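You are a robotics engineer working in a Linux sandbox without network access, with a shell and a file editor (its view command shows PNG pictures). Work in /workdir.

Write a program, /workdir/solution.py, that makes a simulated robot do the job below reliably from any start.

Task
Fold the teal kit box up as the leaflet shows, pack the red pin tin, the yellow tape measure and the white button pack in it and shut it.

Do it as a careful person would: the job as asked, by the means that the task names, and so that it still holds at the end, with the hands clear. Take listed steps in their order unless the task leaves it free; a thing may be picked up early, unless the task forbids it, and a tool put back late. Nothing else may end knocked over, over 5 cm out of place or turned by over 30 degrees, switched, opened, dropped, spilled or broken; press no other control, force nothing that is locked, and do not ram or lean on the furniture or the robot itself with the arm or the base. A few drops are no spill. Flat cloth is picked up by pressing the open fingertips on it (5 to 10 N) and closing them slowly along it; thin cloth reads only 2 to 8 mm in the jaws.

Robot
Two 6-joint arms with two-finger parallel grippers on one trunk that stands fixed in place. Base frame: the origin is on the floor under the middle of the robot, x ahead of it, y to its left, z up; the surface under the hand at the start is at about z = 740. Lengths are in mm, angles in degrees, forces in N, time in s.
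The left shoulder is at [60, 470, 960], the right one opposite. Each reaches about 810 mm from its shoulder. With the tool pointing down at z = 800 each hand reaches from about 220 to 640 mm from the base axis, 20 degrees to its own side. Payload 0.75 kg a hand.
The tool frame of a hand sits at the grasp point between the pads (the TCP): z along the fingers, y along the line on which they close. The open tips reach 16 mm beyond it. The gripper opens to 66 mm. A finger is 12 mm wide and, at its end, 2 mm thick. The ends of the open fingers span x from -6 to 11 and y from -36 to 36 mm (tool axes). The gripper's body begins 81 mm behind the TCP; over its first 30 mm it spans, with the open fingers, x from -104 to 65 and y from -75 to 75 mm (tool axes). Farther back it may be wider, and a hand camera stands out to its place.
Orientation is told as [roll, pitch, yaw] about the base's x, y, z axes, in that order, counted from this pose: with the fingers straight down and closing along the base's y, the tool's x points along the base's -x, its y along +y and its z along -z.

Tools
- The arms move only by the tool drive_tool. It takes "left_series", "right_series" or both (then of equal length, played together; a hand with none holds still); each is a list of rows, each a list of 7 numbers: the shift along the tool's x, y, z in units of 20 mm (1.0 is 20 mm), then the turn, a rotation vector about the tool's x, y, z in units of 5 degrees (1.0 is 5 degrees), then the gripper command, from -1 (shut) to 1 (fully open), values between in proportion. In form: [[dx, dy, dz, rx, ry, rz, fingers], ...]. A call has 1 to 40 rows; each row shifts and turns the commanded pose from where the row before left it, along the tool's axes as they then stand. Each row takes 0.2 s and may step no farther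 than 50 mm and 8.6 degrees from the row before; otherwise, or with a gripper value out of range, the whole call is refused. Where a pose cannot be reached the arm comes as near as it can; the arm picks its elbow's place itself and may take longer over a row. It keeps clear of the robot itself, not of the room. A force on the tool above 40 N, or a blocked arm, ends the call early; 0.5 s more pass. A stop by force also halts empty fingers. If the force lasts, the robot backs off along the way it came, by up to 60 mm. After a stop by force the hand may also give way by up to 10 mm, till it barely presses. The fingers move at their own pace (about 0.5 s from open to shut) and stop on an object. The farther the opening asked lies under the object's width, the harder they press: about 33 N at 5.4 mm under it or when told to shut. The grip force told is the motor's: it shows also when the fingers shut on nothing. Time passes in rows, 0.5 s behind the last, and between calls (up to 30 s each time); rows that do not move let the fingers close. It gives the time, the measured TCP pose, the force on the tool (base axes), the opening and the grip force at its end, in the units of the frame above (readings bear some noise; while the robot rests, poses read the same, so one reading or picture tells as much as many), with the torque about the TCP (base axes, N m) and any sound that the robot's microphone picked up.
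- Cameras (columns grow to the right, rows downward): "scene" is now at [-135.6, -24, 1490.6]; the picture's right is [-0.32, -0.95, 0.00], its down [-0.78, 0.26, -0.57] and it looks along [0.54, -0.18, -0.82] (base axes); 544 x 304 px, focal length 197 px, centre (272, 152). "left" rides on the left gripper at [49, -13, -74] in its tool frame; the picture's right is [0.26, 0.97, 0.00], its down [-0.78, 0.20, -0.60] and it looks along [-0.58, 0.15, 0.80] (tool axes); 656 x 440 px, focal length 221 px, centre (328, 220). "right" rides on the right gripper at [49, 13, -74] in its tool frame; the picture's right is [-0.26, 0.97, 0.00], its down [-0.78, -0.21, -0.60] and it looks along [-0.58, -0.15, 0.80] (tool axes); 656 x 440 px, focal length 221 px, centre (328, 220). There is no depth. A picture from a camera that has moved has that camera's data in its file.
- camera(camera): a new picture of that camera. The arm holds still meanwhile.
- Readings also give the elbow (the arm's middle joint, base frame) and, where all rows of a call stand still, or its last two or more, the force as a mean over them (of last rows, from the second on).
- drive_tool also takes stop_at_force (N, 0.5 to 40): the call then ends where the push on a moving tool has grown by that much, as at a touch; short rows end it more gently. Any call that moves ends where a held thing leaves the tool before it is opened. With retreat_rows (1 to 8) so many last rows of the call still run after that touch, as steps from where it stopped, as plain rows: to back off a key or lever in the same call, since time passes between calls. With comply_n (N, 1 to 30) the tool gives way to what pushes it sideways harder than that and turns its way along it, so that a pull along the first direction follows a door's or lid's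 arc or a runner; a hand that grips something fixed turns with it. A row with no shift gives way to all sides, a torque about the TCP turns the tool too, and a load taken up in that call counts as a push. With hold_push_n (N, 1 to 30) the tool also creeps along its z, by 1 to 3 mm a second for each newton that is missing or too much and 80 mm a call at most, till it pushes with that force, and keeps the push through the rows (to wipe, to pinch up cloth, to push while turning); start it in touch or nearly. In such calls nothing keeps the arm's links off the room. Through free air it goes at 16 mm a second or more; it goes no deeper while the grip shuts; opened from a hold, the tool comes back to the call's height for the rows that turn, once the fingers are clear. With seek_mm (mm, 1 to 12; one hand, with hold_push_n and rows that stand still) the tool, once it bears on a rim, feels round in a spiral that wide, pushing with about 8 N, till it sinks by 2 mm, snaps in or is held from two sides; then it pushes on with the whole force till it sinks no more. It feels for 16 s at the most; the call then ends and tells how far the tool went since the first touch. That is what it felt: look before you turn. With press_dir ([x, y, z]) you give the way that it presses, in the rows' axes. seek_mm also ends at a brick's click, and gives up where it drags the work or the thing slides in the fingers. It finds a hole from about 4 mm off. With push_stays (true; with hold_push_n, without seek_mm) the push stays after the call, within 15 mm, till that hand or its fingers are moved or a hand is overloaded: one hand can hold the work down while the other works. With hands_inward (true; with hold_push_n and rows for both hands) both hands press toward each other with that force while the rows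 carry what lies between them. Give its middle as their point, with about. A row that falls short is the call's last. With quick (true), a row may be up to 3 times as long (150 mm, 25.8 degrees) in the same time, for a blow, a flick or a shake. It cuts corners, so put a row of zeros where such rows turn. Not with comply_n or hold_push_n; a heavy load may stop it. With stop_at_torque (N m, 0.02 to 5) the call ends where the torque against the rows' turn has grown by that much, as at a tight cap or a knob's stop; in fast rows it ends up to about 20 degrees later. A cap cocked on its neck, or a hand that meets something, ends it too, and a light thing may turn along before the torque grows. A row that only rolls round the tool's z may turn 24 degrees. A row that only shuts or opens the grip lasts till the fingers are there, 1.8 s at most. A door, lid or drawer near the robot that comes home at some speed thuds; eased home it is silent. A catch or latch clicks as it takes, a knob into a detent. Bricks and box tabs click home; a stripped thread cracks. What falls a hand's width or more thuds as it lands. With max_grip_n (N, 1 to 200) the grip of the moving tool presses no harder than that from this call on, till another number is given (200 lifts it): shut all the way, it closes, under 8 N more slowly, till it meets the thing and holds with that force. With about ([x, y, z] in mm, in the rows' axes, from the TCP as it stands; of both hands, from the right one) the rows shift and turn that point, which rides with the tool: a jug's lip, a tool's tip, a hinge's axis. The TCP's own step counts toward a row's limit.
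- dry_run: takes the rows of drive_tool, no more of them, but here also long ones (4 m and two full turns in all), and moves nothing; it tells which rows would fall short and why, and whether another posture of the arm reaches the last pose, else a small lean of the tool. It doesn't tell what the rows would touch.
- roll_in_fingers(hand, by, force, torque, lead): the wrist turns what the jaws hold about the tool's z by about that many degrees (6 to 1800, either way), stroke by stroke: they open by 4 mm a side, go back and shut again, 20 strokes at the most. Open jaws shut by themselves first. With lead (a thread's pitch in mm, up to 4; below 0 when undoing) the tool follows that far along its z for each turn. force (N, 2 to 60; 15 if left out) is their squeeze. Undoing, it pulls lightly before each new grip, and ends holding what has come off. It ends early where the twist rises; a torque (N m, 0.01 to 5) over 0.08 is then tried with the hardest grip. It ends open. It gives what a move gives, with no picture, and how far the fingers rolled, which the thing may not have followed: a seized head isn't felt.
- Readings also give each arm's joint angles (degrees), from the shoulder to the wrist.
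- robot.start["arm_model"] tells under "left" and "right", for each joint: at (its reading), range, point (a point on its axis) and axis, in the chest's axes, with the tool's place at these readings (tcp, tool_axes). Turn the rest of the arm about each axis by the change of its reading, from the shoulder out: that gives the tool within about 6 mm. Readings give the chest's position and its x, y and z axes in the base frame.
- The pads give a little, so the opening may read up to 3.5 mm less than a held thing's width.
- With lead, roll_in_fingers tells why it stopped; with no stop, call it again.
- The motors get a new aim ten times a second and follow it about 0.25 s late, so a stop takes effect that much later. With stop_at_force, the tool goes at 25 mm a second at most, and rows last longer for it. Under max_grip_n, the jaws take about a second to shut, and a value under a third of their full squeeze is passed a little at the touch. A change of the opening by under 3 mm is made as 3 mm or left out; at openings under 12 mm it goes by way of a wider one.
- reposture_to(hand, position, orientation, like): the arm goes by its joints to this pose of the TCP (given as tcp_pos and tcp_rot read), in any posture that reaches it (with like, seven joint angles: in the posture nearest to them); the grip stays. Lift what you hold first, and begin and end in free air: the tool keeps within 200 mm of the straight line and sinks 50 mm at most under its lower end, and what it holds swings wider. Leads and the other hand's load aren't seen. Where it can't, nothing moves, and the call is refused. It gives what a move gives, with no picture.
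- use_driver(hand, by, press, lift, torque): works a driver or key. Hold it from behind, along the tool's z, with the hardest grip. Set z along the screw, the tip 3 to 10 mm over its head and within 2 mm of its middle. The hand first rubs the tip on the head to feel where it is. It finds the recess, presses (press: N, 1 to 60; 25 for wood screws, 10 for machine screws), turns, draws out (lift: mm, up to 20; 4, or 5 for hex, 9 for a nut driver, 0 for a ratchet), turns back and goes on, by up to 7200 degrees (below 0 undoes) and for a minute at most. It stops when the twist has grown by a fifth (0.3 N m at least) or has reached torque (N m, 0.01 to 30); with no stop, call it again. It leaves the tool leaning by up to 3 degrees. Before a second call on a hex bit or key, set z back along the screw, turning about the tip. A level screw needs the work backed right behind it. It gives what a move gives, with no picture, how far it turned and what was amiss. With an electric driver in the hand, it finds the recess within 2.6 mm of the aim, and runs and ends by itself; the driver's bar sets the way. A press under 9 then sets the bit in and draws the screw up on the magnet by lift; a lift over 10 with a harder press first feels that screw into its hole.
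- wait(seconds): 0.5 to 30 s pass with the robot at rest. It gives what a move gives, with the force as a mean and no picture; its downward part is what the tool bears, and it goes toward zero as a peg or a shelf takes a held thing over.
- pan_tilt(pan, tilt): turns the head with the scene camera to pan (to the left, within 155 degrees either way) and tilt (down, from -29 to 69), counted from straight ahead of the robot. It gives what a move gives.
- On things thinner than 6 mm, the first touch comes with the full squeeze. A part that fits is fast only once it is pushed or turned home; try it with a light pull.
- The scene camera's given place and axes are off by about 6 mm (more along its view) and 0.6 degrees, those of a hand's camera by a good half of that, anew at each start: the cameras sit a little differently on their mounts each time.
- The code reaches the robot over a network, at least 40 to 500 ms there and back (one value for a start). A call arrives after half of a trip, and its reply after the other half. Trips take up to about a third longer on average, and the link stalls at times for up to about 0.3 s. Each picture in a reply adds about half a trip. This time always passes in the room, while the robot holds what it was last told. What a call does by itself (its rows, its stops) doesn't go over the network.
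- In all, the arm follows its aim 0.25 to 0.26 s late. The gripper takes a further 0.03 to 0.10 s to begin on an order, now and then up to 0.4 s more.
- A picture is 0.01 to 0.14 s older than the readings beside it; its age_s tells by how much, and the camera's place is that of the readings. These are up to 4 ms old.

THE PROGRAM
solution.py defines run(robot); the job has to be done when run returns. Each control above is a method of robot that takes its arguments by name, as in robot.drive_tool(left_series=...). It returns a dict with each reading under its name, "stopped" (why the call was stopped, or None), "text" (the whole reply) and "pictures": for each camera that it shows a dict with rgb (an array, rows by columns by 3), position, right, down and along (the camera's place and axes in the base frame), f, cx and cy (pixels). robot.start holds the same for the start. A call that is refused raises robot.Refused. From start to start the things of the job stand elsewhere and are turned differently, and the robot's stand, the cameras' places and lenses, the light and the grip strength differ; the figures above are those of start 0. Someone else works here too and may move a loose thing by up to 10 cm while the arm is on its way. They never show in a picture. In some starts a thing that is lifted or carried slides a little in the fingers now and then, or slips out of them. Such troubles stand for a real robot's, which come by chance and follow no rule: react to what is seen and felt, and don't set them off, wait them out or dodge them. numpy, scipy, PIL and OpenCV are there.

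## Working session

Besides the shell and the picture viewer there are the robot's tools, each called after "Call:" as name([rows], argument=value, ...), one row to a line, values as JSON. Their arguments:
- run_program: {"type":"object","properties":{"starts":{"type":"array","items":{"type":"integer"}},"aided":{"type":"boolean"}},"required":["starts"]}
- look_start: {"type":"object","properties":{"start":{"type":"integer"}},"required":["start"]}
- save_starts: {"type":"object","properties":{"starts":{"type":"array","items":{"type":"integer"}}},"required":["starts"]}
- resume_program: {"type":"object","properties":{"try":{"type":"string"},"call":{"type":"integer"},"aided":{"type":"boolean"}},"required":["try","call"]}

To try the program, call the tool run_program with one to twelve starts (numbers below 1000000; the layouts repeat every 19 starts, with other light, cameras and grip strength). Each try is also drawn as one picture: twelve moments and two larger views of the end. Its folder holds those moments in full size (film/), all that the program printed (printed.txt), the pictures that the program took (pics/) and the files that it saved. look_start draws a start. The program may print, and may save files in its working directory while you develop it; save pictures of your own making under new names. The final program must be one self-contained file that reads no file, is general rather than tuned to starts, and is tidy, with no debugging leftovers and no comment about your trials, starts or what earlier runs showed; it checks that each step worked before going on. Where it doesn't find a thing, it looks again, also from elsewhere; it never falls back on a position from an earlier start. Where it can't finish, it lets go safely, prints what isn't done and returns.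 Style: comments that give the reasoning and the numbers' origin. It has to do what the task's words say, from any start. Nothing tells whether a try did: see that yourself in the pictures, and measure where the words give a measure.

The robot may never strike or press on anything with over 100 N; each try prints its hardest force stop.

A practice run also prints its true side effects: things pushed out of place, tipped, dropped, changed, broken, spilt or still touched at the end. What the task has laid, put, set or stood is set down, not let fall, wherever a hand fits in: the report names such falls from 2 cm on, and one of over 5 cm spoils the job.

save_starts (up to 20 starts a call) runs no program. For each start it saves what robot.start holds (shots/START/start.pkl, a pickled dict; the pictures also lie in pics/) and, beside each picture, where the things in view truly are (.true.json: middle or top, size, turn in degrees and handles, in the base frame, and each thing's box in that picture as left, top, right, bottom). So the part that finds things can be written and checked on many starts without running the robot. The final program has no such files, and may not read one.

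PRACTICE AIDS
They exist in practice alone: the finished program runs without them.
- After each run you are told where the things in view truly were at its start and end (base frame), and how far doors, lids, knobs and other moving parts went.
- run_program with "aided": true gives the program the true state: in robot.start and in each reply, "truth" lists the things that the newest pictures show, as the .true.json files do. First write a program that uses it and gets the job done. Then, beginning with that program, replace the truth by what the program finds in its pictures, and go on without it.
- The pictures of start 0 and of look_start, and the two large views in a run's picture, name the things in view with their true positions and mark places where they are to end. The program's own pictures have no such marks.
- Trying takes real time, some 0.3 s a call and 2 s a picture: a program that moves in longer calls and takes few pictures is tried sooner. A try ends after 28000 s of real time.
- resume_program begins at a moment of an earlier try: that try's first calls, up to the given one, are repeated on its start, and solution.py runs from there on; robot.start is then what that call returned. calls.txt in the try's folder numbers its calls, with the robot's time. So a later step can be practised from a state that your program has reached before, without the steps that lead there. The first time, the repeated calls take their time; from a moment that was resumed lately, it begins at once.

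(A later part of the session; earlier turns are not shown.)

```bash
cd /workdir/dev; cat spy.py truth.py r.py lg build.sh mont.py
```

```text
# ------------------------------- development only -------------------------------
import pickle, glob, time, sys, types, traceback
np.set_printoptions(suppress=True, precision=1, linewidth=200)
LOG = open('log.txt', 'w')
def log(*a): print(*a, file=LOG, flush=True)
SHORT = {'left side': 'near', 'right side': 'far', 'left front ear': 'near front ear', 'right front ear': 'far front ear', 'left back ear': 'near back ear',
         'right back ear': 'far back ear', 'front wall': 'front', 'wall top': 'top', 'inner wall': 'inner', 'back wall': 'back', 'lid': 'lid', 'left lid wing': 'near wing', 'right lid wing': 'far wing'}
ABBR = {'far': 'F', 'near': 'N', 'front': 'fr', 'top': 'to', 'inner': 'in', 'back': 'ba', 'lid': 'li', 'tuck': 'tu', 'far wing': 'Fw', 'near wing': 'Nw', 'far front ear': 'Ff', 'near front ear': 'Nf', 'far back ear': 'Fb', 'near back ear': 'Nb'}
class Spy:
    def __init__(s, robot, n=0):
        s.robot = robot; s.start = robot.start; s.Refused = robot.Refused; s.n = n; s.truth = robot.start.get('truth'); s.last = robot.start; s.bad = 0; s.known = {}; s.things = {}; s.shown = {}; s.note()
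    def __getattr__(s, name):
        def call(**kw):
            r = getattr(s.robot, name)(**kw); s.n += 1; s.truth = r.get('truth', s.truth); s.note()
            if 'left_tcp_pos' in r: s.last = r
            extra = [l for l in r['text'].split('\n') if not l.startswith(('t:', 'left_', 'right_', 'chest', 'left joints', 'right joints', 'head', 'taken', 'stops so far'))]
            if extra: log('   !', s.n, str(extra)[:220])
            return r
        return call
    def note(s):
        for t in s.truth or []:
            s.things[t['name']] = t
            if t['name'] == 'teal kit box': s.known.update(x=t['centre'][0], y=t['centre'][1], yaw=t['yaw'], z=t['centre'][2], tilt=t['tilt'])
            elif 'now' in t and t['name'].startswith('teal'): s.known[SHORT.get(t['name'][13:], 'tuck')] = t['now']
    def state(s): return {k: v for k, v in s.known.items() if k not in ('z', 'tilt')}
    def brief(s, full=False):
        out = [f'{ABBR.get(k, k)}={v:g}' for k, v in s.known.items() if (abs(v) > .5 and (k != 'z' or v > 742) if full else abs(v - s.shown.get(k, 0)) >= 1)]
        s.shown.update({k: v for k, v in s.known.items() if full or abs(v - s.shown.get(k, 0)) >= 1}); return ' '.join(out)
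JOB = None
def who():
    skip = ('play', 'spy_play', 'move', 'fly', 'follow', 'who', '<listcomp>', '<dictcomp>', 'spy_look', 'look')
    return next(f'{f.name}' for f in traceback.extract_stack()[::-1] if f.name not in skip)
_play = Body.play
def spy_play(self, paths, free=False, **options):
    done = _play(self, paths, free, **options); box = JOB.box if JOB else None; parts = []
    for h in paths:
        a = self.arms[h]; R = box.R if box else np.eye(3)
        parts.append(f"{h[0]} {np.round(box.local(a.pose.p) if box else a.pose.p).astype(int)} e{(a.pose.p - a.goal.p + a.ahead) @ R} F{np.round(a.force @ R).astype(int)} o{a.opening:.0f} g{self.reply[h + '_gripper_force']:.0f}")
    log(' ', self.robot.n, who(), *parts, '|', self.robot.brief()); return done
Body.play = spy_play
PICS = []
_look = Body.look
def spy_look(self, name):
    view = _look(self, name)
    PICS.append(dict(n=self.robot.n, name=name, q=view.q, opening=view.opening, truth=dict(self.robot.known), things=dict(self.robot.things), who=[f.name for f in traceback.extract_stack()[-5:-1]], prior=JOB.box.state if JOB and JOB.box else None,
                     cal={h: a.cal.values for h, a in self.arms.items()}, arms={h: (a.q, a.opening) for h, a in self.arms.items()}, scene_error=self.scene_error, frame=getattr(JOB, 'frame', None)))
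    pickle.dump(PICS, open('pics.pkl', 'wb')); return view
Body.look = spy_look
def timed(cls, name, show=lambda *a: ''):
    f = getattr(cls, name)
    def g(self, *a, **k):
        t = time.process_time(); log(f'>{name}', *[x for x in a if isinstance(x, (str, int, float, np.ndarray))]); r = f(self, *a, **k)
        if show(r) != '': log(f'<{name}', show(r), f'cpu {time.process_time() - t:.1f}')
        return r
    setattr(cls, name, g)
timed(Placer, 'best_placing', lambda r: str(r)); timed(Folder, 'stroke'); timed(Tray, 'push_ear'); timed(Tray, 'roll_front'); timed(Lid, 'raise_back'); timed(Lid, 'push_shut'); timed(Packer, 'pack')
_choose = Placer.choose
def spy_choose(self, step):
    r = _choose(self, step); log('  margin', step.__qualname__.split('.')[0], round(r[0], 1)); return r
Placer.choose = spy_choose
def _mod():
    m = types.ModuleType('solmod'); sys.modules['solmod'] = m
    for k, v in list(globals().items()):
        if isinstance(v, type) and v.__module__ in (__name__, 'solmod', 'builtins') and k[0].isupper(): v.__module__ = 'solmod'; setattr(m, k, v)
def save(job, name):
    _mod(); body = job.body; r, rep = body.robot, body.reply; body.robot = None; body.reply = {k: v for k, v in rep.items() if k != 'pictures'}
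    pickle.dump((r.n, r.known, r.things, job), open(f'ck_{name}.pkl', 'wb')); body.robot = r; body.reply = rep; log('CHECKPOINT', name, 'call', r.n, 't', rep['t'], r.brief(True))
def job_from(robot, run, name):
    global JOB
    _mod(); n, known, things, JOB = pickle.load(open(glob.glob(f'/workdir/runs/{run}*/ck_{name}.pkl')[0], 'rb'))
    JOB.body.robot = Spy(robot, n); JOB.body.robot.known = {**known, **JOB.body.robot.known}; JOB.body.robot.things = {**things, **JOB.body.robot.things}; return JOB
def to_seen(job, p, yaw):
    """true frame -> the frame of the calibration"""
    true, seen = job.frame; d = seen[2] - true[2]
    return (rot(Z, d) @ (vec(p[0], p[1], 0) - true * [1, 1, 0]) + seen * [1, 1, 0])[:2], yaw + d
def true_observe(self, *hands):
    r = self.body.robot
    for h in hands: self.body.look(h)
    if len(hands) != 1: self.body.look('scene')
    st = r.state(); p, yaw = to_seen(self, (st['x'], st['y']), st['yaw'])
    self.box = self.box.but(st).placed((*p, yaw)); log('   ->', r.n, r.brief(True))
    if 'box leaflet' in r.things:
        t = r.things['box leaflet']; p, yaw = to_seen(self, vec(*t['centre']) - rot(Z, t['yaw'] + 90) @ X * 96, t['yaw'] + 90); self.leaflet = Leaflet(p, yaw)
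    if 'notions board' in r.things:
        t = r.things['notions board']; self.board = Board(*to_seen(self, t['centre'], t['yaw']))
Room.observe = true_observe
def true_things(self):
    self.body.look('right'); self.things = {}
    for name in SIZES:
        if name not in self.body.robot.things: self.body.look('scene')
        t = self.body.robot.things[name]; p, yaw = to_seen(self, t['centre'], t['yaw']); self.things[name] = Thing(name, (*p, t['foot_top_z'][0]), yaw)
        log('   thing', name, t['centre'], t['yaw'], t['tilt'])
Room.find_things = true_things
def begin(robot):
    global JOB
    JOB = job = Job(Body(Spy(robot))); misses = job.survey(); st = job.body.robot.state()
    job.frame = (vec(st['x'], st['y'], st['yaw']), job.box.placing)
    log('SURVEY', *job.frame, [(len(r), np.median(abs(r)).round(2).item()) for r in misses]); [log(a.cal.values) for a in job.arms.values()]
    job.observe(); return job
def stages(job, first='fold_sides', last=None):
    names = ['fold_sides', 'fold_ears', 'lock_front', 'fold_flaps', 'stand_back', 'pack_all', 'shut']
    try:
        for name in names[names.index(first):names.index(last) + 1 if last else None]:
            getattr(job, name)(); save(job, name)
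        print('done')
    except Exception as e:
        log(traceback.format_exc()); print('failed in', name, repr(e))
    print(job.body.robot.brief(True))
VARIANT = {}
def run(robot):
    k = int(abs(robot.start['left_tcp_pos'][0] * 10 + robot.start['right_tcp_pos'][1] * 10))
    VARIANT.update(radii=((36, 42), (28, 36), (28, 28))[k % 3], tuck=((88, 84, 165), (68, 62, 138))[k // 3 % 2]); log(VARIANT)
    job = begin(robot); save(job, 'survey'); stages(job)
#!/bin/bash
d=$(ls -d /workdir/runs/${1:-}* | tail -1); echo $d; sed 's/  */ /g; s/\[ /[/g; s/ \]/]/g' $d/log.txt | cut -c1-${2:-260}; tail -c 1500 $d/printed.txt
#!/bin/bash
cd /workdir/dev; cat src/*.py "$@" > ../solution.py; python3 -m py_compile ../solution.py
import cv2, numpy as np, sys, glob
def mont(ims, out, cols=3, w=656, labels=None):
    L=[]
    for i,im in enumerate(ims):
        h=int(round(w*440/656)); c=np.zeros((h,w,3),np.uint8); s=min(w/im.shape[1],h/im.shape[0])
        r=cv2.resize(im,None,fx=s,fy=s,interpolation=cv2.INTER_AREA if s<1 else cv2.INTER_CUBIC)[:h,:w]; c[:r.shape[0],:r.shape[1]]=r
        if labels: cv2.putText(c,str(labels[i]),(4,16),0,0.55,(0,0,0),3); cv2.putText(c,str(labels[i]),(4,16),0,0.55,(0,255,255),1)
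        L.append(c)
    while len(L)%cols: L.append(np.zeros_like(L[0]))
    cv2.imwrite(out,np.vstack([np.hstack(L[i:i+cols]) for i in range(0,len(L),cols)]))
def bright(im,g=0.6): return (255*(im/255.)**g).astype(np.uint8)
if __name__=='__main__':
    run=sorted(glob.glob(f'/workdir/runs/{sys.argv[1]}*'))[0]
    fs=sorted(glob.glob(run+'/pics/*.png'))[3:]
    sl=eval('np.s_['+sys.argv[2]+']') if len(sys.argv)>2 else np.s_[:]
    fs=fs[sl] if isinstance(sl,slice) else [fs[i] for i in np.atleast_1d(sl)]
    cols=int(sys.argv[3]) if len(sys.argv)>3 else 3; w=int(sys.argv[4]) if len(sys.argv)>4 else 544
    ims=[cv2.imread(f) for f in fs]
    ims=[bright(im if 'scene' in f else cv2.rotate(im,cv2.ROTATE_180),0.75) for im,f in zip(ims,fs)]
    mont(ims,'/workdir/v/m.png',cols,w,[f.split('/')[-1][:-4] for f in fs]); print(len(fs))
```

```bash
cd /workdir/dev; ./lg 032_start16 200 | awk '/CHECKPOINT fold_ears/{f=1} f' | head -120
```

```text
CHECKPOINT fold_ears call 316 t 586.0 x=377 y=105 yaw=-1 N=77.9 Nf=79.8 Nb=77.5 F=79.1 Fb=73.1 Ff=74.3
 margin front_step -2.1
>best_placing
<best_placing [372. 100. -5.] cpu 0.6
 317 go l [1 197 74] e[-0. 1.8 -0.] F[5 -2 -3] o0 g26 | 
 318 go r [1 -100 73] e[-1. 0.9 -1.] F[-4 -8 1] o0 g26 | 
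 -> 321 x=377 y=105 yaw=-1 N=77.9 Nf=79.8 Nb=77.5 F=79.1 Fb=73.1 Ff=74.3
 322 slide l [4 192 15] e[2.3 -3.1 0.9] F[0 1 3] o0 g25 | 
 323 slide l [2 192 14] e[0.9 -3.6 0.3] F[0 -1 2] o0 g26 | 
 324 slide l [1 195 14] e[0.3 -1. 0.1] F[2 -2 0] o0 g26 | 
 325 slide r [2 -96 17] e[0.5 5. 2.9] F[0 0 2] o0 g26 | 
 326 slide r [0 -99 14] e[-1.5 1.9 0.1] F[3 6 -2] o0 g26 | 
 327 slide r [0 -100 13] e[-1.8 0.9 -1.] F[5 7 -2] o0 g26 | 
 328 slide r [0 -102 13] e[-1.8 -0.9 -1.1] F[1 2 -3] o0 g26 | 
 329 slide r [1 -101 13] e[-0.7 -0.3 -0.4] F[-2 -2 -2] o0 g26 | 
 330 slide l [1 196 3] e[0.1 0.2 -0.4] F[0 -1 14] o0 g26 r [3 -101 4] e[1.3 -0.2 0.3] F[0 1 13] o0 g26 | 
 331 slide l [7 189 3] e[0.5 -2. -0.4] F[-8 5 15] o0 g26 r [-12 -108 4] e[-1.1 -3.3 0.2] F[8 5 6] o0 g25 | x=370 y=100 yaw=-5
 332 slide l [7 190 3] e[1.2 -3.8 -0.3] F[4 -3 1] o0 g26 r [-12 -107 4] e[-2.1 -6.2 -0.] F[-3 -13 20] o0 g26 | 
 333 slide l [7 192 3] e[1.6 -3.3 -0.4] F[4 -3 3] o0 g25 r [-12 -105 4] e[-2.8 -7.4 -0.1] F[-4 -14 21] o0 g26 | y=102
 334 slide l [8 192 74] e[1. 0.5 0.8] F[1 0 -5] o0 g26 r [-17 -110 67] e[-5.1 -4.8 -6.3] F[0 1 -3] o0 g26 | 
 -> 337 x=370 y=102 yaw=-5 N=77.9 Nf=79.8 Nb=77.5 F=79.1 Fb=73.1 Ff=74.2
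 margin front_step 8.4
 338 go l [0 42 76] e[-0.4 2.8 0.4] F[-4 3 2] o0 g26 | 
 339 go r [-2 -194 64] e[-1.7 -1.3 2.8] F[4 5 -2] o0 g26 | 
 -> 342 x=370 y=102 yaw=-5 N=77.9 Nf=79.8 Nb=77.5 F=79.1 Fb=73.1 Ff=74.2
 margin front_step 8.4
>roll_front 90
 343 go l [0 37 16] e[0.1 -2.5 -0.2] F[-4 3 4] o0 g25 | 
 344 go l [-1 38 15] e[-1.1 -1.5 -1.] F[4 -3 -4] o0 g26 | 
 345 go l [-1 40 15] e[-0.6 0.3 -0.7] F[5 -3 -4] o0 g26 | 
 346 press l [0 40 5] e[0.3 0.5 -0.6] F[1 3 24] o0 g26 | x=371 z=741
 347 roll_front r [-3 -199 1] e[-3. -5.5 0.1] F[-8 -11 16] o0 g25 | x=370
 348 roll_front r [-3 -199 1] e[-2.9 -5.5 0.1] F[-9 -17 22] o0 g26 | 
 349 roll_front r [-3 -198 1] e[-2.8 -5.4 0.] F[-13 -24 26] o0 g25 | 
 ! 350 ['stopped in row 2 (right hand): the force on the tool passed its limit at 40 N (the readings are from after the stop); the commanded pose is now the measured one']
 350 roll_front r [-3 -195 3] e[0. 0. 0.] F[0 2 0] o0 g0 | y=101
 ! 351 ['stopped in row 3 (right hand): the force on the tool passed its limit at 46 N (the readings are from after the stop); the commanded pose is now the measured one']
 351 roll_front r [-2 -194 2] e[0. 0. 0.] F[-1 -2 3] o2 g0 | 
 ! 352 ['stopped in row 3 (right hand): the force on the tool passed its limit at 41 N (the readings are from after the stop); the commanded pose is now the measured one']
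 352 roll_front r [-1 -189 3] e[0. 0. 0.] F[-1 1 1] o4 g0 | x=371
 ! 353 ['stopped in row 4 (right hand): the force on the tool passed its limit at 40 N (the readings are from after the stop); the commanded pose is now the measured one']
 353 roll_front r [1 -182 2] e[0. 0. 0.] F[4 6 -1] o3 g0 | x=373 y=109 yaw=-4
 354 roll_front r [2 -77 3] e[1.8 -3.6 -14.5] F[-2 -16 24] o0 g26 | x=383 y=208 z=742
 355 roll_front r [1 -75 3] e[1.2 -2.2 -14.5] F[6 0 14] o0 g26 | x=382 y=210
 356 roll_front r [2 -72 4] e[-0.8 7.3 3.6] F[0 0 12] o49 g0 | x=387 y=234
 357 roll_front r [2 -73 49] e[-1.3 5.9 -6.4] F[-1 0 -3] o61 g0 | y=235
 358 roll_front r [1 -73 92] e[0.1 2. -11.2] F[0 1 -4] o64 g0 | 
 359 let_go l [17 35 58] e[16.4 -5.7 27.2] F[4 -4 -5] o0 g26 | 
 -> 362 x=387 y=235 yaw=-4 N=77.9 Nf=79.1 Nb=77.1 F=79.1 Fb=72.7 Ff=73.6
 margin front_step -25.0
>best_placing
<best_placing [330. 120. 0.] cpu 0.6
 363 go l [9 192 86] e[7.6 -3.9 12.5] F[6 0 -2] o0 g25 | 
 364 go r [-43 -157 73] e[0.2 0.7 -1.1] F[5 15 -2] o0 g26 | 
 -> 367 x=387 y=235 yaw=-4 N=77.9 Nf=79.1 Nb=77.1 F=79.1 Fb=72.7 Ff=73.6
 368 slide l [7 179 18] e[6.1 -16.9 4.4] F[1 0 3] o0 g26 | 
 369 slide l [2 190 13] e[0.3 -5.3 -0.3] F[-1 -1 2] o0 g26 | 
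 370 slide l [2 194 13] e[0.5 -1.1 -0.6] F[-4 -1 2] o0 g26 | 
 371 slide r [-43 -157 15] e[0.4 0.7 0.8] F[0 0 3] o0 g26 | 
 372 slide l [3 194 4] e[2.1 -1.7 0.] F[2 -1 12] o0 g26 r [-43 -157 3] e[0.1 0.2 -0.4] F[2 6 16] o0 g26 | 
 373 slide l [-63 73 6] e[2.1 -4.4 2.5] F[4 -1 -4] o0 g26 r [-81 -280 4] e[0.5 -1.6 0.4] F[3 8 4] o0 g26 | x=339 y=129 yaw=-2
 374 slide l [-66 75 7] e[1.8 -6.8 2.9] F[4 -3 -4] o0 g26 r [-81 -280 4] e[1. -3.4 0.2] F[-2 -6 16] o0 g26 | y=128
 375 slide l [-55 81 86] e[10.8 6.1 9.4] F[-1 0 -4] o0 g26 r [-79 -276 79] e[2. 3.7 5.1] F[0 2 -3] o0 g26 | y=129
 -> 378 x=339 y=129 yaw=-2 N=77.9 Nf=79.1 Nb=77.1 F=79.1 Fb=72.7 Ff=73.6
 margin front_step -6.4
>best_placing
<best_placing [330. 120. 0.] cpu 0.6
 379 go l [12 204 80] e[11.1 8.8 6.3] F[-5 1 1] o0 g26 | 
 380 go r [2 -102 74] e[0.4 -0.9 0.7] F[-5 -9 0] o0 g26 | 
 -> 383 x=339 y=129 yaw=-2 N=77.9 Nf=79.1 Nb=77.1 F=79.1 Fb=72.7 Ff=73.6
 384 slide l [9 197 19] e[7.8 1.5 4.9] F[1 0 3] o0 g26 | 
 385 slide l [2 193 14] e[0.5 -2.3 0.7] F[0 1 1] o0 g26 | 
 386 slide l [0 194 13] e[-1.4 -1.4 -0.5] F[-1 -1 2] o0 g26 | 
 387 slide l [0 196 13] e[-0.8 0.4 -0.5] F[0 -1 -1] o0 g26 | 
 388 slide r [3 -99 14] e[1. 1.3 -0.2] F[1 1 2] o0 g26 | 
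 389 slide l [1 195 4] e[0.2 -1. -0.1] F[1 1 9] o0 g26 r [1 -100 4] e[-0.8 0.4 -0.] F[-2 -2 16] o0 g26 | 
 390 slide l [-19 186 4] e[-1.1 -1.3 0.2] F[6 0 3] o0 g26 r [-6 -109 4] e[-1.3 -0.3 0.3] F[4 8 7] o0 g26 | x=329 y=121 yaw=0
 391 slide l [-15 190 74] e[4.3 4. 0.6] F[1 -1 -4] o0 g26 r [-6 -109 74] e[-0. -0.1 -0.4] F[1 2 -3] o0 g26 | 
 -> 394 x=329 y=121 N=77.9 Nf=79.1 Nb=77.1 F=79.1 Fb=72.7 Ff=73.6
 margin front_step 8.4
 395 go l [-1 44 76] e[-1.1 4.4 0.] F[-4 2 3] o0 g26 | 
 396 go r [0 -189 66] e[-0.5 3.6 5.1] F[4 6 -3] o0 g26 | 
 -> 399 x=329 y=121 N=77.9 Nf=79.1 Nb=77.1 F=79.1 Fb=72.7 Ff=73.6
 margin front_step 8.4
>roll_front 90
 400 go l [-6 42 15] e[-6.2 2.3 -0.6] F[-3 1 3] o0 g26 | 
 401 go l [-2 39 16] e[-2.4 -0.6 -0.2] F[0 0 2] o0 g26 | 
 402 go l [-2 40 15] e[-1.6 0.2 -0.6] F[2 -2 -1] o0 g26 | 
 403 press l [0 39 6] e[-0.1 -0. -0.1] F[2 1 19] o0 g27 | z=741
 404 roll_front r [-3 -194 1] e[-2.7 -1.1 0.2] F[-6 -7 11] o0 g26 | 
 405 roll_front r [-3 -194 1] e[-2.6 -0.8 0.1] F[-8 -13 13] o0 g26 | 
 406 roll_front r [-2 -194 1] e[-2.4 -0.8 0.2] F[-10 -12 13] o0 g26 | 
 407 roll_front r [-1 -193 1] e[-1.3 0.3 0.3] F[-10 -14 13] o0 g26 | 
 408 roll_front r [1 -187 1] e[1.3 -1.6 1.1] F[-9 -21 20] o0 g26 | y=120
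 409 roll_front r [2 -185 2] e[1.7 -0.5 -5.3] F[-1 -12 -5] o0 g26 | y=121
 410 roll_front r [1 -183 19] e[1.5 0.6 1.] F[0 -12 -4] o0 g26 | fr=3.6 in=6.3 to=6.6
 411 roll_front r [-7 -163 45] e[-6.7 15.7 9.6] F[0 0 -4] o0 g26 | fr=0.3 in=-0.2 to=-0.4
 412 roll_front r [1 -165 57] e[0.6 1.5 -0.2] F[-1 0 -5] o0 g26 | 
 413 roll_front r [0 -151 72] e[-0.2 -1.8 -0.1] F[0 0 -4] o0 g26 | 
 414 roll_front r [0 -133 75] e[0.5 -2.9 -4.1] F[-4 -4 3] o0 g26 | 
 415 roll_front r [0 -104 82] e[0.2 -0.3 -0.8] F[-2 -4 2] o2 g0 | 
 416 roll_front r [-8 -72 81] e[-8.2 2.6 -1.9] F[-4 -7 1] o11 g0 | 
 417 roll_front r [-4 -72 70] e[-3.8 -2.5 -5.1] F[-4 -5 3] o25 g0 | 
 418 roll_front r [0 -69 57] e[0. -4.4 -7.8] F[-4 -5 2] o36 g0 | 
 419 roll_front r [2 -68 42] e[2. -6.6 -9.2] F[-3 -7 2] o45 g0 | 
 420 roll_front r [3 -68 27] e[3.5 -6.7 -12.3] F[-4 -5 3] o48 g0 | 
 421 roll_front r [-1 -66 18] e[-0.6 -4.7 -16.] F[-4 -7 2] o48 g0 | 
 422 roll_front r [-2 -55 23] e[-2.2 5.8 -7.5] F[-3 -5 3] o38 g0 | 
 423 roll_front r [-5 -58 20] e[-4.7 4.9 -6.4] F[-4 -8 2] o32 g0 | 
 424 roll_front r [-5 -61 17] e[-5.1 4.7 -5.2] F[-5 -8 2] o26 g0 | 
 425 roll_front r [-3 -66 11] e[-3.1 2. -8.5] F[-4 -11 2] o20 g0 | 
 426 roll_front r [-5 -68 11] e[-4.8 2.6 -7.2] F[-5 -12 2] o14 g0 | 
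 427 roll_front r [-5 -69 10] e[-5.5 4.1 -7.7] F[-6 -12 1] o9 g0 | 
 428 roll_front r [-6 -73 7] e[-6.3 0.5 -10.6] F[7 13 -2] o0 g16 | 
 ! 429 ['stopped in row 2 (right hand): the force on the tool passed its limit at 40 N (the readings are from after the stop); the commanded pose is now the measured one']
 429 roll_front r [-6 -72 3] e[0. 0. 0.] F[-4 -9 1] o0 g0 | y=120
 430 roll_front r [-6 -71 3] e[-5.9 2.5 -14.6] F[4 -2 12] o0 g0 | 
 431 roll_front r [-6 -71 3] e[-6. 2.5 -14.5] F[3 2 7] o0 g0 | 
 432 roll_front r [-5 -62 3] e[9.2 5.8 3.] F[-5 -12 4] o50 g0 | x=330 y=130
 433 roll_front r [-7 -65 54] e[7.1 2.1 -1.] F[1 2 -4] o60 g0 | 
```

```bash
cd /workdir/dev; ./lg 032_start9 220 | head -70
```

```text
/workdir/runs/032_start9
{'radii': (36, 42), 'tuck': (68, 62, 138)}
 1 survey r [330 -331 977] e[0.1 -0.7 -3.1] F[-4 -2 -2] o66 g0 | x=304 y=22 yaw=27 z=741
 2 survey l [288 171 900] e[-2.1 1.3 -0.3] F[4 -6 0] o66 g0 | 
 4 survey l [288 98 850] e[-1.7 -2.3 0.2] F[1 0 2] o66 g0 | 
 6 survey l [293 101 870] e[2.8 0.7 0.4] F[-4 6 0] o66 g0 | 
 8 survey l [313 98 850] e[-1.1 -1.9 0.1] F[3 -4 0] o66 g0 | 
 10 survey l [295 141 850] e[1.4 0.9 0.1] F[-4 5 0] o66 g0 | 
 12 survey l [328 523 994] e[-1.9 3.1 -6.1] F[-3 -2 -2] o66 g0 | 
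 13 survey r [290 -102 898] e[0. -1.6 -1.9] F[-2 -4 -1] o66 g0 | 
 15 survey r [292 -31 850] e[2.1 -1.1 -0.5] F[1 1 2] o66 g0 | 
 17 survey r [291 -28 870] e[0.5 1.5 -0.3] F[-5 -8 -1] o66 g0 | 
 19 survey r [316 -34 851] e[2.1 -3.7 1.1] F[3 6 -3] o66 g0 | 
 21 survey r [293 -70 851] e[-0.8 -0.3 0.7] F[-4 -5 0] o66 g0 | 
 23 survey r [330 -327 983] e[-0.4 3.2 3.1] F[4 3 2] o66 g0 | 
SURVEY [304. 22. 27.] [303.9 22.3 26.6] [(176, 0.1), (107, 0.14), (136, 0.15), (144, 0.37), (153, 0.09), (218, 0.08), (175, 0.12), (143, 0.06), (72, 0.17), (181, 0.08), (220, 0.14)]
[0.1 0.2 -0. -0.1 -0.6 1.8 -1.2 1. 1.7 1. 4. -1.2 -0.2 -0.2 0.1]
[-1.4 -0.3 0.4 3.9 1.3 -3.2 4.2 -1.9 1.4 -0.9 -4.6 -2.3 -0.1 -0.6 -0.1]
 -> 25 x=304 y=22 yaw=27
CHECKPOINT survey call 25 t 48.3 x=304 y=22 yaw=27
 margin strokes_on 2.5
 26 go r [-135 -327 239] e[-0.5 -0. -1.1] F[-1 0 2] o66 g0 | 
 27 go l [105 -5 82] e[-9.9 -4.8 0.9] F[-2 9 1] o66 g0 | 
 -> 28 x=304 y=22 yaw=27
 margin strokes_on 2.2
>stroke far left 0 165 30
 29 stroke l [119 -2 12] e[3.8 -2. -1.4] F[0 -1 2] o60 g0 | 
 30 stroke l [115 2 10] e[0.4 2.2 -3.7] F[3 -8 -4] o60 g0 | 
 31 stroke l [114 0 11] e[-0.8 0. -2.5] F[2 -10 -3] o60 g0 | 
 32 stroke l [113 3 11] e[-2.3 2.5 -2.1] F[0 -5 -3] o60 g0 | 
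 33 stroke l [115 -4 15] e[0.4 -3.5 1.8] F[0 0 -3] o60 g0 | 
 34 stroke l [114 -1 2] e[-0.5 -0.9 0.9] F[-2 1 26] o60 g2 | 
 35 stroke l [96 2 17] e[-5.8 1.6 -6.3] F[2 -1 14] o31 g0 | y=23
 36 stroke l [114 0 16] e[-0.8 -0.3 1.3] F[-2 6 1] o61 g0 | x=303 y=22 z=742
 37 stroke l [114 0 83] e[-1.2 -0.3 1.6] F[-1 0 -4] o64 g0 | 
 -> 38 x=303 y=22 yaw=27
 margin strokes_on 5.6
>stroke far left 0 165 30
 39 stroke l [115 -1 12] e[-0.5 -0.8 -1.] F[0 -1 2] o60 g0 | 
 40 stroke l [115 2 12] e[-0.2 1.8 -1.9] F[3 -11 -4] o60 g0 | 
 41 stroke l [115 0 14] e[0.5 -0.5 0.9] F[0 0 -3] o60 g0 | 
 42 stroke l [117 -1 2] e[1.6 -1. 1.] F[-1 1 25] o61 g1 | z=741
 43 stroke l [97 2 16] e[-5.1 2.5 -7.] F[2 -1 13] o29 g0 | x=304 y=24 F=1.1
 44 stroke l [115 -1 16] e[0.3 -1.2 1.1] F[0 1 1] o59 g0 | x=303 y=22 z=742
 45 stroke l [116 1 81] e[1.1 1.4 -0.7] F[-1 0 -4] o66 g0 | 
 -> 46 x=303 y=22 yaw=27 F=1.1
 margin strokes_on 7.1
>stroke far left 0 165 30
 47 stroke l [115 0 15] e[0.1 0.1 0.3] F[0 1 2] o60 g0 | 
 48 stroke l [117 -2 2] e[1.7 -2. 0.9] F[-1 0 24] o60 g2 | z=741
 49 stroke l [97 2 16] e[-5.3 1.5 -6.9] F[2 0 13] o29 g0 | x=302 y=24 F=0
 50 stroke l [115 -1 16] e[0.1 -1.5 0.7] F[-1 5 0] o61 g0 | x=301 y=22 z=742
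 51 stroke l [115 0 82] e[0.5 0. 0.6] F[0 -3 -4] o64 g0 | 
 -> 52 x=301 y=22 yaw=27
 margin strokes_on 6.1
>stroke far left 0 165 30
 53 stroke l [114 0 14] e[-0.7 -0.2 1.] F[0 0 2] o61 g0 | 
 54 stroke l [115 1 2] e[-0.4 1.5 0.7] F[-3 3 27] o62 g2 | z=741
 55 stroke l [95 2 16] e[-7.3 2.1 -7.3] F[1 0 14] o29 g0 | x=303
 56 stroke l [115 -1 15] e[0.7 -1.3 -0.3] F[-1 4 -2] o60 g0 | x=304 y=19 z=742
 57 stroke l [116 1 81] e[1.1 1.2 -0.2] F[0 0 -4] o66 g0 | 
 -> 58 x=304 y=19 yaw=27
 margin strokes_on 5.5
>stroke far left 0 165 30
 59 stroke l [115 -2 13] e[0.2 -2.3 -0.4] F[-2 10 2] o60 g0 | 
 60 stroke l [114 1 11] e[-0.7 0.7 -3.2] F[1 -11 -3] o60 g0 | 
 61 stroke l [115 0 14] e[-0.3 0.4 0.4] F[0 1 -6] o60 g0 | 
 62 stroke l [115 0 2] e[0.5 -0.3 0.9] F[1 -5 26] o60 g1 | z=741
 63 stroke l [95 1 16] e[-6.6 0.9 -6.8] F[2 0 14] o29 g0 | 
 64 stroke l [115 -2 17] e[0.2 -1.5 2.2] F[-1 4 0] o60 g0 | x=302 yaw=26 z=742
```

```bash
cd /workdir/dev; for s in 16 5 7 0 18; do echo "== $s"; ./lg 032_start$s 200 | grep -A12 -m1 '^>stroke far' | grep -v '^ margin' | tail -7; done; ./lg 032_start9 200 | grep -E '^ ->' | tail -12 | tr '\n' ';'; ls /workdir/runs/032_start9 /workdir/runs/032_start9/film
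```

```text
== 16
 51 stroke l [115 1 1] e[0.5 0.9 -0.7] F[-7 4 21] o58 g0 | yaw=-5 z=741
 52 stroke l [96 4 16] e[-6.3 3.7 -7.4] F[3 -5 11] o31 g0 | x=360 y=121 yaw=-4
 53 stroke l [115 -1 20] e[0.6 -1.1 4.8] F[-8 6 2] o61 g0 | x=358 y=120 z=742
 54 stroke l [115 -2 86] e[0.3 -1.6 5.] F[-10 7 0] o66 g0 | 
 -> 55 x=358 y=120 yaw=-4
>stroke far left 0 165 30
 56 stroke l [115 0 14] e[0.4 0.2 -0.2] F[1 0 3] o60 g0 | 
== 5
 33 stroke l [116 -1 12] e[1.4 -0.9 -1.5] F[12 -8 -2] o60 g0 | 
 34 stroke l [115 -1 2] e[0.1 -0.5 0.5] F[-6 2 22] o60 g0 | x=402
 35 stroke l [93 3 16] e[-9.3 2.6 -7.] F[6 -5 10] o28 g0 | x=399 y=147 yaw=-6 F=2.1
 36 stroke l [113 1 18] e[-2.2 1.5 2.8] F[-8 5 2] o59 g0 | x=398 z=742
 37 stroke l [115 0 83] e[0.1 -0.3 1.2] F[-13 7 0] o65 g0 | 
 -> 38 x=398 y=147 yaw=-6 F=2.1
>stroke far left 0 165 30
== 7
 33 stroke l [112 2 10] e[-3.1 2.4 -3.1] F[-3 2 2] o60 g0 | 
 34 stroke l [117 0 1] e[1.6 0.4 0.] F[-4 -1 21] o60 g0 | 
 35 stroke l [96 2 16] e[-5.7 1.8 -7.] F[2 -5 9] o30 g0 | x=294 y=84 yaw=-4
 36 stroke l [114 2 17] e[-1.1 1.9 1.5] F[-7 6 2] o62 g0 | x=292 yaw=-5 z=742
 37 stroke l [112 4 79] e[-3.3 4.4 -2.4] F[-7 5 -1] o66 g0 | 
 -> 38 x=292 y=84 yaw=-5
>stroke far left 0 165 30
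== 0
 50 stroke l [98 55 16] e[-4.3 0.1 -7.3] F[2 -4 8] o29 g0 | x=308 yaw=-2
 51 stroke l [116 54 16] e[1.1 -0.9 0.8] F[-6 3 2] o60 g0 | x=306
 52 stroke l [117 54 82] e[1.7 -1.2 0.9] F[-1 0 -3] o66 g0 | 
 -> 53 x=306 y=162 yaw=-2 F=0.9
>stroke far left -55 165 30
 54 stroke l [115 56 15] e[0.2 0.5 0.5] F[1 -1 2] o60 g0 | 
 55 stroke l [116 55 2] e[0.7 0.3 0.6] F[-5 2 24] o59 g0 | 
== 18
 33 stroke l [115 57 15] e[0.2 1.7 0.] F[-6 3 2] o61 g0 | y=138 z=742
 34 stroke l [113 54 76] e[-2.4 -0.6 -5.3] F[0 0 -4] o64 g0 | 
 -> 35 x=283 y=138 yaw=-15
>stroke far left -55 165 30
 36 stroke l [117 54 17] e[2.3 -0.6 3.2] F[0 -1 3] o61 g0 | 
 37 stroke l [115 55 14] e[-0.4 0.1 0.3] F[1 -1 1] o61 g0 | 
 38 stroke l [116 55 2] e[1.2 0.1 0.6] F[-3 1 24] o61 g0 | z=741
 -> 38 x=303 y=22 yaw=27; -> 46 x=303 y=22 yaw=27 F=1.1; -> 52 x=301 y=22 yaw=27; -> 58 x=304 y=19 yaw=27; -> 66 x=302 y=19 yaw=26; -> 73 x=303 y=18 yaw=26 F=1.1; -> 79 x=303 y=18 yaw=26; -> 86 x=302 y=18 yaw=26; -> 95 x=301 y=17 yaw=26; -> 102 x=301 y=16 yaw=26; -> 109 x=302 y=15 yaw=26; -> 118 x=300 y=14 yaw=25 F=1.7;/workdir/runs/032_start9:
calls.txt
ck_survey.pkl
film
film.png
log.txt
pics
pics.pkl
printed.txt
solution.py

/workdir/runs/032_start9/film:
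00_0s.png
01_19s.png
02_42s.png
03_53s.png
04_74s.png
05_95s.png
06_110s.png
07_133s.png
08_163s.png
09_193s.png
10_229s.png
11_257s.png
```

```bash
cd /workdir/dev; for s in 16 5 7 0 18; do echo "== $s"; ./lg 032_start$s 200 | awk '/^>stroke/{n=$2} /^ ->/{if(n!=""){for(i=1;i<=NF;i++) if((n=="far"&&$i~/^F=/)||(n=="near"&&$i~/^N=/)) printf "%s ",$i; printf "| "; n=""}}'; echo; done; ./lg 032_start0 220 | tail -32
```

```text
== 16
| F=4.5 | F=23.7 | F=33.8 | F=71.4 | F=78.7 | F=81.5 | F=82.5 | | | N=5 | N=25.4 | N=35.3 | N=76 | N=82 | 
== 5
F=2.1 | F=12.7 | F=30 | F=37.6 | F=69.7 | F=77.8 | F=81 | F=82.3 | N=22.9 | N=31.7 | N=51 | N=80.2 | N=88.6 | 
== 7
| F=1.5 | F=3.5 | F=9.5 | F=27.2 | F=34.5 | F=71.7 | F=78.9 | F=81.6 | F=82.8 | N=14.1 | N=32.3 | N=54.4 | N=81.9 | N=83.9 | 
== 0
F=0.9 | F=7.6 | F=26.7 | F=36 | F=75.1 | F=80.6 | F=82.6 | 
== 18
| | | | | | F=1.2 | F=4.9 | F=17.4 | F=29.1 | F=38.2 | F=75.9 | 
 margin strokes_on 10.0
 ! 145 ['right hand out of reach, approached as far as the arm can: row 18 (row 18: joint 4, 6 at its end (1 is at the shoulder); short by 10.0 mm and 1.0 degrees)']
 145 go r [145 -367 186] e[0. 0. 0.] F[4 8 0] o31 g0 | 
 146 go r [144 -374 211] e[-1.1 -7.2 0.8] F[1 1 -4] o31 g0 | 
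 ! 147 ['right hand out of reach, approached as far as the arm can: row 2 (row 2: joint 6 at its end (1 is at the shoulder); short by 26.0 mm and 1.0 degrees)']
 147 go r [143 -379 213] e[0. 0. 0.] F[3 8 -1] o35 g0 | 
 148 go r [143 -385 239] e[0.1 -6.2 0.8] F[0 1 -3] o35 g0 | 
 ! 149 ['right hand out of reach, approached as far as the arm can: row 2 (row 2: joint 6 at its end (1 is at the shoulder); short by 23.0 mm and 1.0 degrees)']
 149 go r [144 -385 240] e[0. 0. 0.] F[-1 -2 -1] o38 g0 | 
 150 go r [145 -387 261] e[1.6 -2.6 -3.3] F[2 0 -4] o38 g0 | 
Traceback (most recent call last):
 File "solution.py", line 1737, in stages
 getattr(job, name)(); save(job, name)
 ~~~~~~~~~~~~~~~~~~^^
 File "solution.py", line 1609, in fold_sides
 self.fold('near', 82, 76, 165, 30, [ear_step(EARS[0])])
 ~~~~~~~~~^^^^^^^^^^^^^^^^^^^^^^^^^^^^^^^^^^^^^^^^^^^^^^
 File "solution.py", line 1201, in fold
 self.stroke(name, *self.get_ready(strokes_on(name), later), bend, squeeze)
 ~~~~~~~~~~~~~~^^^^^^^^^^^^^^^^^^^^^^^^^
 File "solution.py", line 1075, in get_ready
 self.park(hand)
 ~~~~~~~~~^^^^^^
 File "solution.py", line 902, in park
 self.go(hand, self.PARK[hand])
 ~~~~~~~^^^^^^^^^^^^^^^^^^^^^^^
 File "solution.py", line 898, in go
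 raise Failed(f'the {hand} hand was stopped on its way')
solmod.Failed: the right hand was stopped on its way

failed in fold_sides Failed('the right hand was stopped on its way')
x=383 y=314 yaw=-13 Ff=-4.2 F=82.3 Fb=-4.3 Nb=0.7
```

```bash
cd /workdir/dev; ./lg 032_start0 220 | tail -56 | head -26; head -c 900 /workdir/runs/032_start0/calls.txt; echo; sed -n 143,147p /workdir/runs/032_start0/calls.txt | cut -c1-400
```

```text
 120 stroke l [77 -2 64] e[0.2 -1.6 -0.1] F[1 -1 3] o59 g0 | 
 121 stroke l [77 0 63] e[0.1 0. -0.6] F[1 -1 1] o59 g0 | 
 122 stroke l [77 -1 10] e[0. -0.5 -1.2] F[0 -1 2] o59 g0 | 
 123 stroke l [78 0 3] e[0.9 -0.1 0.4] F[6 -5 10] o59 g0 | z=741
 124 stroke l [67 1 23] e[-0.7 0.8 1.1] F[-1 -1 23] o55 g0 | x=310 y=164 F=101.5
 125 stroke l [60 1 13] e[8.3 1.3 5.9] F[6 -4 18] o16 g8 | Ff=-16.4 F=144.2 Fb=-16.6
 126 stroke l [77 1 15] e[0.9 1.1 0.1] F[-1 0 -5] o59 g0 | x=307 y=163 z=742 Ff=-4.2 F=82.6 Fb=-4.3
 127 stroke l [77 1 81] e[0.7 1.1 -0.4] F[-1 0 -3] o66 g0 | 
 -> 128 x=307 y=163 Ff=-4.2 F=82.6 Fb=-4.3 Nb=0.7
 margin strokes_on -25.0
>best_placing
<best_placing [384. 320. -15.] cpu 1.3
 129 go l [4 194 78] e[3.2 -1.5 4.6] F[5 -2 -2] o0 g24 | 
 130 go r [3 -159 74] e[1.3 -0.6 -2.] F[-2 -4 4] o0 g25 | 
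 -> 133 x=307 y=163 Ff=-4.2 F=82.6 Fb=-4.3 Nb=0.7
 134 slide l [2 197 14] e[1. 1.6 0.2] F[2 0 3] o0 g24 | 
 135 slide r [2 -159 16] e[1.3 -0.2 -0.] F[-1 -4 3] o0 g25 | 
 136 slide l [2 195 4] e[0.6 -0.2 0.4] F[0 2 14] o0 g24 r [2 -160 6] e[1.1 -0.9 -0.3] F[-4 -8 16] o0 g25 | y=164 z=741
 137 slide l [131 351 4] e[2.4 2.2 0.5] F[-7 -4 16] o0 g23 r [48 0 4] e[10.7 -6.1 -2.3] F[-4 -13 16] o0 g24 | x=387 y=313 yaw=-13 z=742
 138 slide l [131 351 5] e[4.6 5.1 1.1] F[5 2 4] o0 g24 r [48 2 4] e[21.4 -10.8 -1.9] F[-1 -10 16] o0 g25 | y=314
 139 slide l [131 352 5] e[6.4 8.4 1.2] F[7 2 2] o0 g24 r [48 2 4] e[31.7 -14.8 -1.9] F[0 -14 16] o0 g26 | x=386
 140 slide l [127 351 5] e[4.9 11.1 0.9] F[5 4 2] o0 g24 r [43 4 4] e[36.9 -16.7 -1.7] F[2 -11 14] o0 g25 | x=383 y=316 yaw=-14
 141 slide l [130 351 74] e[2.4 -0.8 -0.2] F[0 0 -3] o0 g24 r [47 -3 57] e[4.6 -7.1 -16.9] F[4 11 -3] o0 g25 | y=314 yaw=-13
 -> 144 x=383 y=314 yaw=-13 Ff=-4.2 F=82.3 Fb=-4.3 Nb=0.7
 margin strokes_on 10.0
 ! 145 ['right hand out of reach, approached as far as the arm can: row 18 (row 18: joint 4, 6 at its end (1 is at the shoulder); short by 10.0 mm and 1.0 degrees)']
1 3.4 s drive_tool
2 6.6 s drive_tool
3 6.7 s camera
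4 10.4 s drive_tool
5 10.5 s camera
6 12.6 s drive_tool
7 12.6 s camera
8 18.5 s drive_tool
9 18.6 s camera
10 21.7 s drive_tool
11 21.8 s camera
12 25.1 s drive_tool
13 28.9 s drive_tool
14 29.0 s camera
15 32.7 s drive_tool
16 32.8 s camera
17 34.9 s drive_tool
18 35.0 s camera
19 41.0 s drive_tool
20 41.1 s camera
21 44.4 s drive_tool
22 44.5 s camera
23 48.6 s drive_tool
24 48.6 s camera
25 53.9 s camera
26 58.5 s drive_tool
27 63.9 s drive_tool
28 64.0 s camera
29 64.1 s camera
30 64.3 s camera
31 65.8 s drive_tool
32 67.1 s drive_tool
33 68.1 s drive_tool
34 70.1 s drive_tool
35 71.9 s drive_tool
36 72.9 s drive_tool
37 73.9 s drive_tool
38 74.9 s drive_tool
39 77.8 s drive_tool
40 77.9 s camera
41 78.1 s camera
42 78.2 s camera
43 83.7 s drive_tool
44 86.4 s drive_tool
45 86.4 s camera
46 88.1 s drive_tool
47 89.2 s drive_tool
4
143 284.5 s camera
144 284.7 s camera
145 289.0 s drive_tool
146 290.4 s drive_tool
147 291.9 s drive_tool
```

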